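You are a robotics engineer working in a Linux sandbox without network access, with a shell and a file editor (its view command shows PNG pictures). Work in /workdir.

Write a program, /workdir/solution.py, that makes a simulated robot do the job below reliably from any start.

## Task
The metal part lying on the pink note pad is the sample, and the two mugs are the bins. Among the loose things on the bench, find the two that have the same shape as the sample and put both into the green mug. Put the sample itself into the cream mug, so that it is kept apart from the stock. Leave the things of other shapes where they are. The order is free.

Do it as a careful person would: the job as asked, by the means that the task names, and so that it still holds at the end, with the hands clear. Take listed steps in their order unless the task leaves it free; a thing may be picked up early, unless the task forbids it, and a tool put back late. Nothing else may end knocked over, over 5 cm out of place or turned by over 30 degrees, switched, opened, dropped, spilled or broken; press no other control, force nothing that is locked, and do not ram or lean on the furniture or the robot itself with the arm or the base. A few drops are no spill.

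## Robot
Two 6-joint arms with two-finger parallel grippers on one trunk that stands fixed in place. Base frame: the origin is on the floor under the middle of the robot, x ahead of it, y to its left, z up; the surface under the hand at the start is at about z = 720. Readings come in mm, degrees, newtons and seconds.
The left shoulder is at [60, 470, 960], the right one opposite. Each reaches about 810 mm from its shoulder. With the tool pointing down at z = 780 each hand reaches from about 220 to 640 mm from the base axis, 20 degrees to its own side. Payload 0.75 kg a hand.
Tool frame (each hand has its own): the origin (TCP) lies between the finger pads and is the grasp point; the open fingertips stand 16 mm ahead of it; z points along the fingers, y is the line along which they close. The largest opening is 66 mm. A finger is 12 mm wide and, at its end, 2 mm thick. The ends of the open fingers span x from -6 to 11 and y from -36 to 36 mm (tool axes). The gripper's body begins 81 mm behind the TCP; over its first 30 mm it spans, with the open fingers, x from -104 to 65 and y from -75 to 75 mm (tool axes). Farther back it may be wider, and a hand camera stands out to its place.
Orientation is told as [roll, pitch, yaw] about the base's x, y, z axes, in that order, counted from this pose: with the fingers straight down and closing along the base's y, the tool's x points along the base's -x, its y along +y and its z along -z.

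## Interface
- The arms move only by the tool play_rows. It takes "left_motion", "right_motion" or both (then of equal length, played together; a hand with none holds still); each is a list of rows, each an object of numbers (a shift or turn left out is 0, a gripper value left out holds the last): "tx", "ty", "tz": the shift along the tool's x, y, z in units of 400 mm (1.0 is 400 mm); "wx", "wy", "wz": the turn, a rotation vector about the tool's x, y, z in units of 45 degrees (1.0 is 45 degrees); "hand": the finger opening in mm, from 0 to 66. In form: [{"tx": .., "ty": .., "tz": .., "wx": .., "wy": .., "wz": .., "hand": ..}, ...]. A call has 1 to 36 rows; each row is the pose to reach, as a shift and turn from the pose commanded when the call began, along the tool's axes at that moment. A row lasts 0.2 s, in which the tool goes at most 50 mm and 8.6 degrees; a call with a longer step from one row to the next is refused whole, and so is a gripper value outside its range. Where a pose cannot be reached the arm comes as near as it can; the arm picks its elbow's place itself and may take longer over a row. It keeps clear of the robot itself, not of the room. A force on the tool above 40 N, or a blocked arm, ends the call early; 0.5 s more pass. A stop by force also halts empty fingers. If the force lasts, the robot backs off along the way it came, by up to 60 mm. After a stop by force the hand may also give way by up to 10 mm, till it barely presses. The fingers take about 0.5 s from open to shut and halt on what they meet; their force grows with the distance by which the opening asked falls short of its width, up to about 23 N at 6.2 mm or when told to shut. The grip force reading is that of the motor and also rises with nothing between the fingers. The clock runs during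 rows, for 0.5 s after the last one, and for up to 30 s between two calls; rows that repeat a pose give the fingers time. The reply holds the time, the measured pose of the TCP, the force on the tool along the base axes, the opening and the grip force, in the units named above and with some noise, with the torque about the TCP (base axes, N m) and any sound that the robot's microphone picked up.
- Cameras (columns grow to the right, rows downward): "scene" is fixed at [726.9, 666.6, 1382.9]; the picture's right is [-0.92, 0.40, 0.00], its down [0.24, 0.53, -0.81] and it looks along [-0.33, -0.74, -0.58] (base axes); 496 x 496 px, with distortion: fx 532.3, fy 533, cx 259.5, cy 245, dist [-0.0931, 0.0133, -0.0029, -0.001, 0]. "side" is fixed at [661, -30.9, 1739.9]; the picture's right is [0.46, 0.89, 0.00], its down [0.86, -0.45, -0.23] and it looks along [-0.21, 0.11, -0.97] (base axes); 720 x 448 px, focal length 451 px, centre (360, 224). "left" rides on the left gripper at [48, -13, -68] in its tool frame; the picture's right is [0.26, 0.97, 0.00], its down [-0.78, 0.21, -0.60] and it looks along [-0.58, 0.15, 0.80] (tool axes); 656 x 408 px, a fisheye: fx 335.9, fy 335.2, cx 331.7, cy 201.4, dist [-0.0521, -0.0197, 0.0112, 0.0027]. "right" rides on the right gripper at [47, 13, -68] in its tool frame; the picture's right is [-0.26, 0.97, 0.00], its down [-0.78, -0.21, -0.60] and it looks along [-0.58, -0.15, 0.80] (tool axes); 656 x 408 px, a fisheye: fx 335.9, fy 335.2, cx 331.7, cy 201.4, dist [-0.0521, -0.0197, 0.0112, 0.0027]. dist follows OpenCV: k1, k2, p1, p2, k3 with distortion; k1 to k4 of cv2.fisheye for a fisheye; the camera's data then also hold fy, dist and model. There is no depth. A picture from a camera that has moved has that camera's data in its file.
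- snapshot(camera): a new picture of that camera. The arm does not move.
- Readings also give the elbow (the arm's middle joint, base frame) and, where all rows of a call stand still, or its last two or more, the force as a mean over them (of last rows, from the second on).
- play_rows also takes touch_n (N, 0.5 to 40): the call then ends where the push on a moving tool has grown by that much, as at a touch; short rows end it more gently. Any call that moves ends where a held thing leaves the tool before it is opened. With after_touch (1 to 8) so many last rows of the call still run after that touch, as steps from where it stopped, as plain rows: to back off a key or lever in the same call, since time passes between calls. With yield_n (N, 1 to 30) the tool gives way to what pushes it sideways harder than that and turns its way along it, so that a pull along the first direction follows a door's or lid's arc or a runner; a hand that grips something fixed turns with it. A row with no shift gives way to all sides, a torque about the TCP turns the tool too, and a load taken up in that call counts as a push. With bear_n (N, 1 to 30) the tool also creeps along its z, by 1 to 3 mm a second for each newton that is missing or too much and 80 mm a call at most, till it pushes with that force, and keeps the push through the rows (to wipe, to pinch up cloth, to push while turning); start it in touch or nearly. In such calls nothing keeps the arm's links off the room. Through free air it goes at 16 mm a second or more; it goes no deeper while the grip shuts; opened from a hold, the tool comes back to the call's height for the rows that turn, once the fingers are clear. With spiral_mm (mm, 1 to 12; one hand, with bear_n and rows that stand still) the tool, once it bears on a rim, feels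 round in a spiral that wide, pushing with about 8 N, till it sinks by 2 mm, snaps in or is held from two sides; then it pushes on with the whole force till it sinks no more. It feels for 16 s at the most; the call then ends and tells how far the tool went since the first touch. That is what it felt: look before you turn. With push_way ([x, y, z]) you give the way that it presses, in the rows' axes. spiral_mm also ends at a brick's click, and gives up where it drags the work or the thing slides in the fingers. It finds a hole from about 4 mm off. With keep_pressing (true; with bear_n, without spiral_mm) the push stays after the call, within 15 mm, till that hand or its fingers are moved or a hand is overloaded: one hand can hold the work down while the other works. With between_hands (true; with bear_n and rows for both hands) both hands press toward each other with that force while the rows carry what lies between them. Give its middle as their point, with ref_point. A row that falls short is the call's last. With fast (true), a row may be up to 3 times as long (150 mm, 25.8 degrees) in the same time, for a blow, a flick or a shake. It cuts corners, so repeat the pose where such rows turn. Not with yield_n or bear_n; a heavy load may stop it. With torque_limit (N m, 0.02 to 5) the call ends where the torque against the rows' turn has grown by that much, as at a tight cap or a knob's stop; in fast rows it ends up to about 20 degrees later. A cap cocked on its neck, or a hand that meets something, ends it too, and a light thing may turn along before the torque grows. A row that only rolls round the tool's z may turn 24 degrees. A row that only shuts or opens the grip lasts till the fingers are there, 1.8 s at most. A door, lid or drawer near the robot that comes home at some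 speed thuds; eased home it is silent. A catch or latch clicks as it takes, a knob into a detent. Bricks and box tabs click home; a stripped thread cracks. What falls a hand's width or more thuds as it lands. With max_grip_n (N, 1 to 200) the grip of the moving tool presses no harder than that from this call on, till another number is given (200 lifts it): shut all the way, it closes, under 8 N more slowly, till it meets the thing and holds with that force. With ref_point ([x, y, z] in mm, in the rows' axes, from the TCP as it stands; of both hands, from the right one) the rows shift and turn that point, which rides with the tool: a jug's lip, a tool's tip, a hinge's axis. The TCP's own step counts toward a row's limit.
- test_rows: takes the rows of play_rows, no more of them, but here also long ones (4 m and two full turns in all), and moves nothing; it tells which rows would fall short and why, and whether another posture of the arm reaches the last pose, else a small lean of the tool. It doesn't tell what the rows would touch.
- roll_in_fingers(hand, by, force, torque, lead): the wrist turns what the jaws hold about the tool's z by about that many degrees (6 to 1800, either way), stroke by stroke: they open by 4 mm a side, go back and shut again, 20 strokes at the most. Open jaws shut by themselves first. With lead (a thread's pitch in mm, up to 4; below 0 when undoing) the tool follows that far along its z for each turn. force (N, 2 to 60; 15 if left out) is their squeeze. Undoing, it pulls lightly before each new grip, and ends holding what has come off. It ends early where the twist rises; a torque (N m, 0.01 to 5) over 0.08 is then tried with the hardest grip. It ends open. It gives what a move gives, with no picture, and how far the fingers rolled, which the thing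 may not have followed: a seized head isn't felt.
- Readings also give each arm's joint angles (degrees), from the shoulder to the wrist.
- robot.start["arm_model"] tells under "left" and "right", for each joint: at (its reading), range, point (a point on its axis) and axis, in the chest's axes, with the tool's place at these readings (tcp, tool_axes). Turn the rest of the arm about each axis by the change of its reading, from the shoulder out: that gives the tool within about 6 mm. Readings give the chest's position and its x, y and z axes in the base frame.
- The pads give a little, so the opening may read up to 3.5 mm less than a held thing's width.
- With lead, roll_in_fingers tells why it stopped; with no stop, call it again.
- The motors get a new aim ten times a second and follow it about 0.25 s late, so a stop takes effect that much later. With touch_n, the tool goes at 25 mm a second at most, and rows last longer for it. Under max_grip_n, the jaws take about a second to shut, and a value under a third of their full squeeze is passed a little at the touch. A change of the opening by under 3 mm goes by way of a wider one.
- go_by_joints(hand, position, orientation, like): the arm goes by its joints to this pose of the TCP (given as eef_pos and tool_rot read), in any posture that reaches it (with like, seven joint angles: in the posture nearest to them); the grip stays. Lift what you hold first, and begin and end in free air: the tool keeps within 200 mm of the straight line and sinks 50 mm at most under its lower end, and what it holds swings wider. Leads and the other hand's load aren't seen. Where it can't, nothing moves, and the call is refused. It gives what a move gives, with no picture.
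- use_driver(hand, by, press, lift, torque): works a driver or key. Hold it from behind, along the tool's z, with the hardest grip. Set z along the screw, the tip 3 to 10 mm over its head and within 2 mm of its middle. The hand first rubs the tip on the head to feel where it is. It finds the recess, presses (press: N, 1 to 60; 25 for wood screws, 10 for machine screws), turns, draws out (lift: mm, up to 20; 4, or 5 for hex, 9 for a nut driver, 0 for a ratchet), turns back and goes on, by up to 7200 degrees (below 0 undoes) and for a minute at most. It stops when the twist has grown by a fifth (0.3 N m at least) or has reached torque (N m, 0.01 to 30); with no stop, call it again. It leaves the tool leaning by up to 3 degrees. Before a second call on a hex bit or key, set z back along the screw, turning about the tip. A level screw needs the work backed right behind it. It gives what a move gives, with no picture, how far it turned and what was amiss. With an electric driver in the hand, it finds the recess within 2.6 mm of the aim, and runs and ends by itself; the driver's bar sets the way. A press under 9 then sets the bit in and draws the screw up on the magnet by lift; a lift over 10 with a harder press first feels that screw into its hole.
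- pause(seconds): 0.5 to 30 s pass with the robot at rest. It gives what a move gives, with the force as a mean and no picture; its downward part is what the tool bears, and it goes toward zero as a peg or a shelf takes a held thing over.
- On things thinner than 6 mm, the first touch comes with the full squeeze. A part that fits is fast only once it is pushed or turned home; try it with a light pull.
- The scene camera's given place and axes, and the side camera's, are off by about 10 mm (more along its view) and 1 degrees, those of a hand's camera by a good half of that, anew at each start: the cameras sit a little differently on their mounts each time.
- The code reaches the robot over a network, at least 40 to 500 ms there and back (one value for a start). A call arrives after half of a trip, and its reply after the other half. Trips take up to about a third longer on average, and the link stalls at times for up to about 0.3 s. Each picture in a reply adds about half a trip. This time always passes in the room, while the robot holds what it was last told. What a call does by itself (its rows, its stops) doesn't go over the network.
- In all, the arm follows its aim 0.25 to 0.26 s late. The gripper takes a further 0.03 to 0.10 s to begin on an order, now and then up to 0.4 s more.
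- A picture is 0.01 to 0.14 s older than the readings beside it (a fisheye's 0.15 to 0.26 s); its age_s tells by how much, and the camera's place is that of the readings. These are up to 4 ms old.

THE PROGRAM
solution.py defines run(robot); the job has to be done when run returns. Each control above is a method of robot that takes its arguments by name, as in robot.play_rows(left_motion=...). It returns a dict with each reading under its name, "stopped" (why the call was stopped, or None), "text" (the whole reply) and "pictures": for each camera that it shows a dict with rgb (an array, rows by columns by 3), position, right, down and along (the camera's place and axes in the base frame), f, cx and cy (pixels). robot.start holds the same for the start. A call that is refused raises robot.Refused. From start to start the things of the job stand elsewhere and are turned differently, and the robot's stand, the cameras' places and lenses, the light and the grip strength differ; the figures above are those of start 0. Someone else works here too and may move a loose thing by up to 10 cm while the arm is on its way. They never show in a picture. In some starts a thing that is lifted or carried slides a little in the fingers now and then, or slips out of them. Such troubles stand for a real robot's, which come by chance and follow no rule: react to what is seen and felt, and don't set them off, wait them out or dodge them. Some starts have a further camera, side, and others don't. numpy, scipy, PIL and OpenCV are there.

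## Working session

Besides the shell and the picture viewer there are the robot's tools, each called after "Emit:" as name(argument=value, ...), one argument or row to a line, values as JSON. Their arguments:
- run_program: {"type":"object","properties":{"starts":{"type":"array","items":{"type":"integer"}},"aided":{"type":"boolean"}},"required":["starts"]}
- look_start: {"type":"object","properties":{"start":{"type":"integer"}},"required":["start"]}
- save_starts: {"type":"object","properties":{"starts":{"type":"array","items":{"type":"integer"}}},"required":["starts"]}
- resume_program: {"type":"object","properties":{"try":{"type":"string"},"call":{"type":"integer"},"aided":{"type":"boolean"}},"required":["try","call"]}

Start 0 reads:
time_s: 0.0
left_eef_pos: [321.7, 148.6, 1047.1]
left_tool_rot: [0.6, 0.5, -0.1]
left_force: [0.0, 0.8, 1.1]
left_wrist_torque: [0.0, -0.05, -0.01]
left_gripper_width: 66.1
left_gripper_force: 0.0
left_joint angles: [50.8, 11.3, 0.0, 77.9, 0.0, 91.6, 50.7]
left_elbow: [134.0, 379.0, 1243.0]
right_eef_pos: [333.5, -118.7, 1022.9]
right_tool_rot: [-0.6, 0.4, 0.1]
right_force: [-0.2, 0.5, -0.1]
right_wrist_torque: [0.04, -0.01, -0.04]
right_gripper_width: 66.1
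right_gripper_force: 0.0
right_joint angles: [52.1, 17.6, 0.0, 73.4, 0.0, 89.7, 52.0]
right_elbow: [150.9, -353.9, 1228.1]
chest position: [0.1, 0.0, 960.2]
chest axes: [[1.0, -0.0002, 0.0], [0.0002, 1.0, 0.0], [0.0, 0.0, 1.0]]
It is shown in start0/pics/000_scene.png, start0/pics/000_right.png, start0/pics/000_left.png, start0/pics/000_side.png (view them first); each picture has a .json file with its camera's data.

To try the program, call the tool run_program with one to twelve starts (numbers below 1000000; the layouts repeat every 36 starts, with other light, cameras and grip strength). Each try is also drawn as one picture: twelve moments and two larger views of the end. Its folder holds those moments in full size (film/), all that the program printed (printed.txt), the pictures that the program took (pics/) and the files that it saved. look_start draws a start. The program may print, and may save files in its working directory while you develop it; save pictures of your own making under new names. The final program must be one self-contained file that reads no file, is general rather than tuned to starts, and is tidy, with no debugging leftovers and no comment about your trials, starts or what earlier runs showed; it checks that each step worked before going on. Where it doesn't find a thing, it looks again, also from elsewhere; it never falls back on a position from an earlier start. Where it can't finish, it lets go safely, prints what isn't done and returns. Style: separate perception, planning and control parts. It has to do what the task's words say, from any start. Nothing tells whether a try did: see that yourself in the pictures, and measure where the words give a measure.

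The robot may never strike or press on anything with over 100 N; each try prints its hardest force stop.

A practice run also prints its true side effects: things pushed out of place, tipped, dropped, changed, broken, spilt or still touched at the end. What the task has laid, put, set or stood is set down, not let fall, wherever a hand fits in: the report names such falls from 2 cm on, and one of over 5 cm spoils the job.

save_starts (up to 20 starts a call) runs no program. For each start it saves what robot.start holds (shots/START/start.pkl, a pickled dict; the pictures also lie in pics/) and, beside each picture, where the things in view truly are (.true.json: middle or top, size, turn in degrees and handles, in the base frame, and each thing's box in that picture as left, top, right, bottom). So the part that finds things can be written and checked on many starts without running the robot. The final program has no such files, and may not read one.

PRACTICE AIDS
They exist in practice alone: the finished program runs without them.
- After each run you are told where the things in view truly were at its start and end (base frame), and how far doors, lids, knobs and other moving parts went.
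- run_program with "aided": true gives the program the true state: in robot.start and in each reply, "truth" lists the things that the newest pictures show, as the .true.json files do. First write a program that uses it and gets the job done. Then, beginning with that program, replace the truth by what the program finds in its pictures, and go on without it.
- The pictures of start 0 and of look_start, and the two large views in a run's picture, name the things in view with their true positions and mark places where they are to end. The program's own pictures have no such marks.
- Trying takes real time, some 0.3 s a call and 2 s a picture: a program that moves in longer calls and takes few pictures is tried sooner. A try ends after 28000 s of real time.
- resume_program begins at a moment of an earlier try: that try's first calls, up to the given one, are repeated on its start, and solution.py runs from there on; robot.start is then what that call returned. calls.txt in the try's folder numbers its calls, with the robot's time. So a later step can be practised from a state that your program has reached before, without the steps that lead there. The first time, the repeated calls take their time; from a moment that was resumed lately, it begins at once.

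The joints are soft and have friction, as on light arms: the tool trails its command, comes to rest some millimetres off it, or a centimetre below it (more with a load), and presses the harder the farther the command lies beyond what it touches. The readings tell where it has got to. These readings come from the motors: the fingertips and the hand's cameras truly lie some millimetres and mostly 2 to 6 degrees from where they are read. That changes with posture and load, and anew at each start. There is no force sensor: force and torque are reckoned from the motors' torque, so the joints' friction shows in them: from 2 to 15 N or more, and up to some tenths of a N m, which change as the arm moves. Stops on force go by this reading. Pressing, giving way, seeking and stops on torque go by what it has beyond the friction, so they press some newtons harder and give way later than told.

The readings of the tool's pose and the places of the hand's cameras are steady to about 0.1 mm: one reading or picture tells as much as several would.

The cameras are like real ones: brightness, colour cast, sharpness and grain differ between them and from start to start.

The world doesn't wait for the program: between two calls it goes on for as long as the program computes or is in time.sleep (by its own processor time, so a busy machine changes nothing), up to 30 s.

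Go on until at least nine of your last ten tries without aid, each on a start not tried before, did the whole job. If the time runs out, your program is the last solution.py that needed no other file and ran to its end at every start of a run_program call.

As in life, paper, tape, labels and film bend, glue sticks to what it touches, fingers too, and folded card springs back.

```bash
cd /workdir; ls -laR . | head -50; cat start0/pics/*.json; nproc; free -g; python3 -c "import cv2, numpy, scipy; print(cv2.__version__, numpy.__version__, scipy.__version__)"; pip list 2>/dev/null
```

```text
.:
total 16
drwxr-xr-x  4 agent agent 4096 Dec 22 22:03 .
drwxr-xr-x 22 root  root  4096 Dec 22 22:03 ..
drwxr-xr-x  2 agent agent 4096 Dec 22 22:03 pics
drwxr-xr-x  3 agent agent 4096 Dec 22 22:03 start0

./pics:
total 8
drwxr-xr-x 2 agent agent 4096 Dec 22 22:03 .
drwxr-xr-x 4 agent agent 4096 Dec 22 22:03 ..

./start0:
total 12
drwxr-xr-x 3 agent agent 4096 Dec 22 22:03 .
drwxr-xr-x 4 agent agent 4096 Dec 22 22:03 ..
drwxr-xr-x 2 agent agent 4096 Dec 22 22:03 pics

./start0/pics:
total 1356
drwxr-xr-x 2 agent agent   4096 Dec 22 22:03 .
drwxr-xr-x 3 agent agent   4096 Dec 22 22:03 ..
-rw-r--r-- 1 agent agent    273 Jan  1  1970 000_left.json
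-rw-r--r-- 1 agent agent 360144 Jan  1  1970 000_left.png
-rw-r--r-- 1 agent agent    273 Jan  1  1970 000_right.json
-rw-r--r-- 1 agent agent 303468 Jan  1  1970 000_right.png
-rw-r--r-- 1 agent agent    274 Jan  1  1970 000_scene.json
-rw-r--r-- 1 agent agent 303049 Jan  1  1970 000_scene.png
-rw-r--r-- 1 agent agent    194 Jan  1  1970 000_side.json
-rw-r--r-- 1 agent agent 391248 Jan  1  1970 000_side.png
{"position": [275.4, 136.9, 1114.9], "right": [-0.2558, 0.9666, 0.0123], "down": [0.7791, 0.1986, 0.5946], "along": [0.5724, 0.1616, -0.8039], "f": 335.9, "cx": 331.7, "cy": 201.4, "fy": 335.2, "dist": [-0.0521, -0.0197, 0.0112, 0.0027], "model": "fisheye", "age_s": 0.225}{"position": [285.4, -106.2, 1091.4], "right": [0.2539, 0.9672, -0.01], "down": [0.7792, -0.1983, 0.5946], "along": [0.5731, -0.1588, -0.804], "f": 335.9, "cx": 331.7, "cy": 201.4, "fy": 335.2, "dist": [-0.0521, -0.0197, 0.0112, 0.0027], "model": "fisheye", "age_s": 0.167}{"position": [726.9, 666.6, 1382.9], "right": [-0.9154, 0.4026, 0.0], "down": [0.2352, 0.5347, -0.8117], "along": [-0.3268, -0.743, -0.5841], "f": 532.3, "cx": 259.5, "cy": 245.0, "fy": 533.0, "dist": [-0.0931, 0.0133, -0.0029, -0.001, 0], "model": "radial", "age_s": 0.051}{"position": [661.0, -30.9, 1739.9], "right": [0.4597, 0.8881, 0.0], "down": [0.8635, -0.447, -0.2335], "along": [-0.2073, 0.1073, -0.9724], "f": 450.8, "cx": 360.0, "cy": 224.0, "age_s": 0.115}2
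               total        used        free      shared  buff/cache   available
Mem:               3           0           3           0           0           3
Swap:              0           0           0
4.12.0 2.3.5 1.16.1
```

View /workdir/start0/pics/000_scene.png

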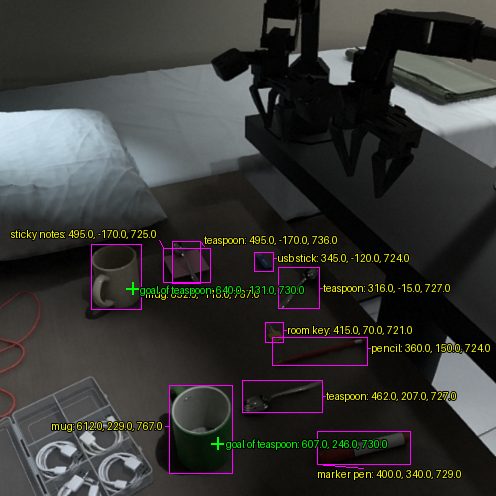

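View /workdir/start0/pics/000_right.png

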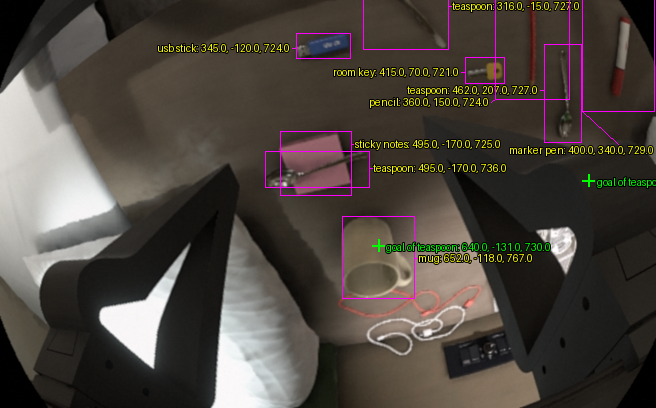

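View /workdir/start0/pics/000_left.png

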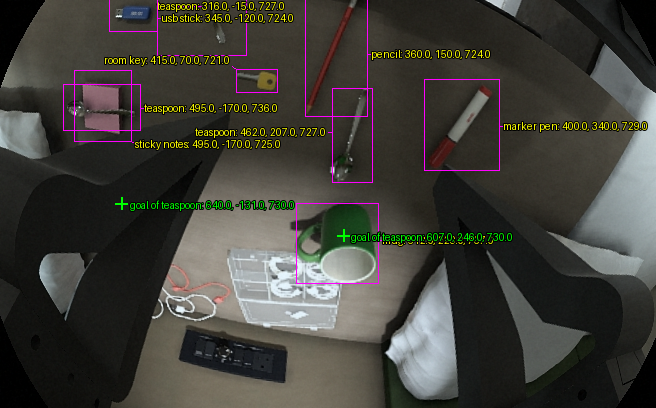

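View /workdir/start0/pics/000_side.png

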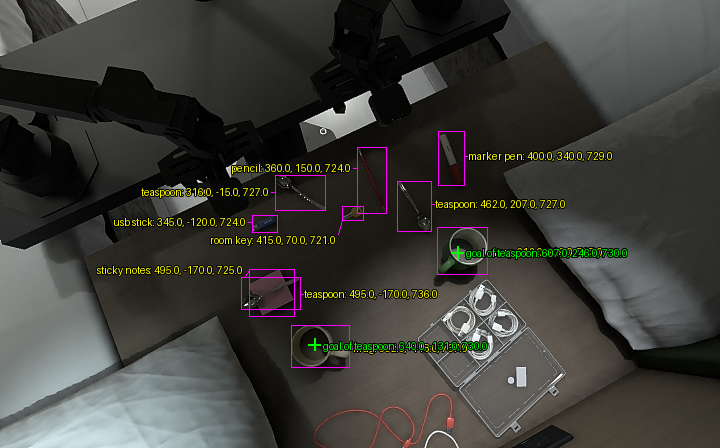

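Emit:
save_starts(
  starts=[0,1,2,3,4,5,6,7,8,9,10,11,12,13,14,15,16,17,18,19],
)

```text
shots/0: start.pkl, pics/000_scene.true.json, pics/000_right.true.json, pics/000_left.true.json, pics/000_side.true.json
shots/1: start.pkl, pics/000_scene.true.json, pics/000_right.true.json, pics/000_left.true.json, pics/000_side.true.json
shots/2: start.pkl, pics/000_scene.true.json, pics/000_right.true.json, pics/000_left.true.json, pics/000_side.true.json
shots/3: start.pkl, pics/000_scene.true.json, pics/000_right.true.json, pics/000_left.true.json, pics/000_side.true.json
shots/4: start.pkl, pics/000_scene.true.json, pics/000_right.true.json, pics/000_left.true.json, pics/000_side.true.json
shots/5: start.pkl, pics/000_scene.true.json, pics/000_right.true.json, pics/000_left.true.json, pics/000_side.true.json
shots/6: start.pkl, pics/000_scene.true.json, pics/000_right.true.json, pics/000_left.true.json, pics/000_side.true.json
shots/7: start.pkl, pics/000_scene.true.json, pics/000_right.true.json, pics/000_left.true.json, pics/000_side.true.json
shots/8: start.pkl, pics/000_scene.true.json, pics/000_right.true.json, pics/000_left.true.json, pics/000_side.true.json
shots/9: start.pkl, pics/000_scene.true.json, pics/000_right.true.json, pics/000_left.true.json, pics/000_side.true.json
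shots/10: start.pkl, pics/000_scene.true.json, pics/000_right.true.json, pics/000_left.true.json, pics/000_side.true.json
shots/11: start.pkl, pics/000_scene.true.json, pics/000_right.true.json, pics/000_left.true.json, pics/000_side.true.json
shots/12: start.pkl, pics/000_scene.true.json, pics/000_right.true.json, pics/000_left.true.json, pics/000_side.true.json
shots/13: start.pkl, pics/000_scene.true.json, pics/000_right.true.json, pics/000_left.true.json, pics/000_side.true.json
shots/14: start.pkl, pics/000_scene.true.json, pics/000_right.true.json, pics/000_left.true.json, pics/000_side.true.json
shots/15: start.pkl, pics/000_scene.true.json, pics/000_right.true.json, pics/000_left.true.json, pics/000_side.true.json
shots/16: start.pkl, pics/000_scene.true.json, pics/000_right.true.json, pics/000_left.true.json, pics/000_side.true.json
shots/17: start.pkl, pics/000_scene.true.json, pics/000_right.true.json, pics/000_left.true.json, pics/000_side.true.json
shots/18: start.pkl, pics/000_scene.true.json, pics/000_right.true.json, pics/000_left.true.json, pics/000_side.true.json
shots/19: start.pkl, pics/000_scene.true.json, pics/000_right.true.json, pics/000_left.true.json, pics/000_side.true.json
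```

```bash
cd /workdir; ls shots/0 shots/0/pics; cat shots/0/pics/000_side.true.json; python3 -c "
import pickle
d=pickle.load(open('shots/0/start.pkl','rb'))
for k,v in d.items():
    if k!='pictures': print(k,':',v)
for c,p in d['pictures'].items():
    print(c,{k:(v if k!='rgb' else (v.shape,v.dtype)) for k,v in p.items()})
"; python3 -m pip list 2>/dev/null; python3 --version; which gcc g++ cc
```

```text
shots/0:
pics
start.pkl

shots/0/pics:
000_left.json
000_left.png
000_left.true.json
000_right.json
000_right.png
000_right.true.json
000_scene.json
000_scene.png
000_scene.true.json
000_side.json
000_side.png
000_side.true.json
{"time_s": 0.0, "things": [{"name": "teaspoon", "centre": [462.0, 207.0, 727.0], "size": [140.0, 29.0, 14.0], "yaw": 1.0, "tilt": 0, "foot_top_z": [720.0, 734.0], "handles": [[443.0, 206.0, 727.0]], "box": [397, 181, 431, 231]}, {"name": "mug", "centre": [612.0, 229.0, 767.0], "size": [116.0, 78.0, 95.0], "yaw": -75.0, "tilt": 0, "foot_top_z": [720.0, 815.0], "handles": [[626.0, 177.0, 775.0]], "box": [437, 227, 487, 274]}, {"name": "teaspoon", "centre": [316.0, -15.0, 727.0], "size": [140.0, 29.0, 14.0], "yaw": -151.0, "tilt": 0, "foot_top_z": [720.0, 734.0], "handles": [[333.0, -5.0, 727.0]], "box": [275, 175, 325, 210]}, {"name": "teaspoon", "centre": [495.0, -170.0, 736.0], "size": [140.0, 29.0, 14.0], "yaw": -90.0, "tilt": 1, "foot_top_z": [727.0, 744.0], "handles": [[495.0, -151.0, 735.0]], "box": [241, 277, 300, 309]}, {"name": "mug", "centre": [652.0, -118.0, 767.0], "size": [116.0, 78.0, 95.0], "yaw": 48.0, "tilt": 0, "foot_top_z": [720.0, 815.0], "handles": [[688.0, -78.0, 775.0]], "box": [291, 325, 349, 367]}, {"name": "usb stick", "centre": [345.0, -120.0, 724.0], "size": [58.0, 18.0, 9.0], "yaw": -90.0, "tilt": 0, "foot_top_z":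 [720.0, 729.0], "box": [252, 215, 277, 232]}, {"name": "pencil", "centre": [360.0, 150.0, 724.0], "size": [172.0, 8.0, 8.0], "yaw": -5.0, "tilt": 0, "foot_top_z": [720.0, 728.0], "box": [357, 147, 386, 213]}, {"name": "sticky notes", "centre": [495.0, -170.0, 725.0], "size": [76.0, 76.0, 10.0], "yaw": -90.0, "tilt": 0, "foot_top_z": [720.0, 730.0], "box": [249, 269, 294, 316]}, {"name": "room key", "centre": [415.0, 70.0, 721.0], "size": [50.0, 23.0, 2.0], "yaw": -90.0, "tilt": 0, "foot_top_z": [720.0, 722.0], "box": [342, 206, 363, 220]}, {"name": "marker pen", "centre": [400.0, 340.0, 729.0], "size": [135.0, 20.0, 18.0], "yaw": -10.0, "tilt": 0, "foot_top_z": [720.0, 738.0], "box": [438, 131, 464, 185]}]}stopped : None
text : time_s: 0.0
left_eef_pos: [321.7, 148.6, 1047.1]
left_tool_rot: [0.6, 0.5, -0.1]
left_force: [0.0, 0.8, 1.1]
left_wrist_torque: [0.0, -0.05, -0.01]
left_gripper_width: 66.1
left_gripper_force: 0.0
left_joint angles: [50.8, 11.3, 0.0, 77.9, 0.0, 91.6, 50.7]
left_elbow: [134.0, 379.0, 1243.0]
right_eef_pos: [333.5, -118.7, 1022.9]
right_tool_rot: [-0.6, 0.4, 0.1]
right_force: [-0.2, 0.5, -0.1]
right_wrist_torque: [0.04, -0.01, -0.04]
right_gripper_width: 66.1
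right_gripper_force: 0.0
right_joint angles: [52.1, 17.6, 0.0, 73.4, 0.0, 89.7, 52.0]
right_elbow: [150.9, -353.9, 1228.1]
chest position: [0.1, 0.0, 960.2]
chest axes: [[1.0, -0.0002, 0.0], [0.0002, 1.0, 0.0], [0.0, 0.0, 1.0]]
time_s : 0.0
left_eef_pos : [321.7, 148.6, 1047.1]
left_tool_rot : [0.6, 0.5, -0.1]
left_force : [0.0, 0.8, 1.1]
left_wrist_torque : [0.0, -0.05, -0.01]
left_gripper_width : 66.1
left_gripper_force : 0.0
left_joint angles : [50.8, 11.3, 0.0, 77.9, 0.0, 91.6, 50.7]
left_elbow : [134.0, 379.0, 1243.0]
right_eef_pos : [333.5, -118.7, 1022.9]
right_tool_rot : [-0.6, 0.4, 0.1]
right_force : [-0.2, 0.5, -0.1]
right_wrist_torque : [0.04, -0.01, -0.04]
right_gripper_width : 66.1
right_gripper_force : 0.0
right_joint angles : [52.1, 17.6, 0.0, 73.4, 0.0, 89.7, 52.0]
right_elbow : [150.9, -353.9, 1228.1]
chest position : [0.1, 0.0, 960.2]
chest axes : [[1.0, -0.0002, 0.0], [0.0002, 1.0, 0.0], [0.0, 0.0, 1.0]]
arm_model : {'left': {'at': [50.83, 11.3, 0.0, 77.86, 0.01, 91.61, 50.71], 'range': [[-175.0, 175.0], [-104.0, 70.0], [0.0, 0.0], [2.0, 178.0], [-175.0, 175.0], [-105.0, 126.0], [-175.0, 175.0]], 'point': [[60.0, 470.0, -48.0], [60.0, 470.0, 0.0], [60.0, 470.0, 0.0], [134.0, 379.1, 282.5], [260.3, 224.1, 285.4], [323.5, 146.6, 286.9], [322.6, 147.7, 182.1]], 'axis': [[0.0, 0.0, -1.0], [0.7753, 0.6316, 0.0], [0.0, 0.0, 0.0], [0.7753, 0.6316, 0.0], [-0.6315, 0.7752, -0.0146], [0.7753, 0.6316, -0.0001], [0.0087, -0.0105, 0.9999]], 'slides': [False, False, False, False, False, False, False], 'tcp': [321.8, 148.7, 87.2], 'tool_axes': [[-1.0, 0.0014, 0.0079], [0.0014, 0.9999, 0.0104], [-0.0079, 0.0105, -0.9999]]}, 'right': {'at': [52.07, 17.63, 0.0, 73.36, 0.02, 89.74, 51.96], 'range': [[-175.0, 175.0], [-104.0, 70.0], [0.0, 0.0], [2.0, 178.0], [-175.0, 175.0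], [-105.0, 126.0], [-175.0, 175.0]], 'point': [[60.0, -470.0, -48.1], [60.0, -470.0, 0.0], [60.0, -470.0, 0.0], [150.7, -353.6, 267.9], [273.6, -195.8, 264.4], [335.1, -117.0, 262.7], [334.3, -118.0, 158.0]], 'axis': [[0.0, 0.0, 1.0], [-0.7888, 0.6147, 0.0], [0.0, 0.0, 0.0], [-0.7888, 0.6147, 0.0], [0.6146, 0.7887, -0.0172], [-0.7888, 0.6147, 0.0004], [-0.0082, -0.0098, -0.9999]], 'slides': [False, False, False, False, False, False, False], 'tcp': [333.6, -118.9, 63.0], 'tool_axes': [[-1.0, -0.0011, 0.0074], [-0.0012, 1.0, -0.0098], [-0.0074, -0.0098, -0.9999]]}}
scene {'position': array([ 726.9,  666.6, 1382.9]), 'right': array([-0.9154,  0.4026,  0.    ]), 'down': array([ 0.2352,  0.5347, -0.8117]), 'along': array([-0.3268, -0.743 , -0.5841]), 'f': 532.3, 'cx': 259.5, 'cy': 245.0, 'fy': 533.0, 'dist': array([-0.0931,  0.0133, -0.0029, -0.001 ,  0.    ]), 'model': 'radial', 'age_s': 0.051, 'rgb': ((496, 496, 3), dtype('uint8'))}
right {'position': array([ 285.4, -106.2, 1091.4]), 'right': array([ 0.2539,  0.9672, -0.01  ]), 'down': array([ 0.7792, -0.1983,  0.5946]), 'along': array([ 0.5731, -0.1588, -0.804 ]), 'f': 335.9, 'cx': 331.7, 'cy': 201.4, 'fy': 335.2, 'dist': array([-0.0521, -0.0197,  0.0112,  0.0027]), 'model': 'fisheye', 'age_s': 0.167, 'rgb': ((408, 656, 3), dtype('uint8'))}
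left {'position': array([ 275.4,  136.9, 1114.9]), 'right': array([-0.2558,  0.9666,  0.0123]), 'down': array([0.7791, 0.1986, 0.5946]), 'along': array([ 0.5724,  0.1616, -0.8039]), 'f': 335.9, 'cx': 331.7, 'cy': 201.4, 'fy': 335.2, 'dist': array([-0.0521, -0.0197,  0.0112,  0.0027]), 'model': 'fisheye', 'age_s': 0.225, 'rgb': ((408, 656, 3), dtype('uint8'))}
side {'position': array([ 661. ,  -30.9, 1739.9]), 'right': array([0.4597, 0.8881, 0.    ]), 'down': array([ 0.8635, -0.447 , -0.2335]), 'along': array([-0.2073,  0.1073, -0.9724]), 'f': 450.8, 'cx': 360.0, 'cy': 224.0, 'age_s': 0.115, 'rgb': ((448, 720, 3), dtype('uint8'))}
Python 3.13.15which: no gcc in (/usr/local/sbin:/usr/local/bin:/usr/sbin:/usr/bin:/sbin:/bin)
which: no g++ in (/usr/local/sbin:/usr/local/bin:/usr/sbin:/usr/bin:/sbin:/bin)
which: no cc in (/usr/local/sbin:/usr/local/bin:/usr/sbin:/usr/bin:/sbin:/bin)
```

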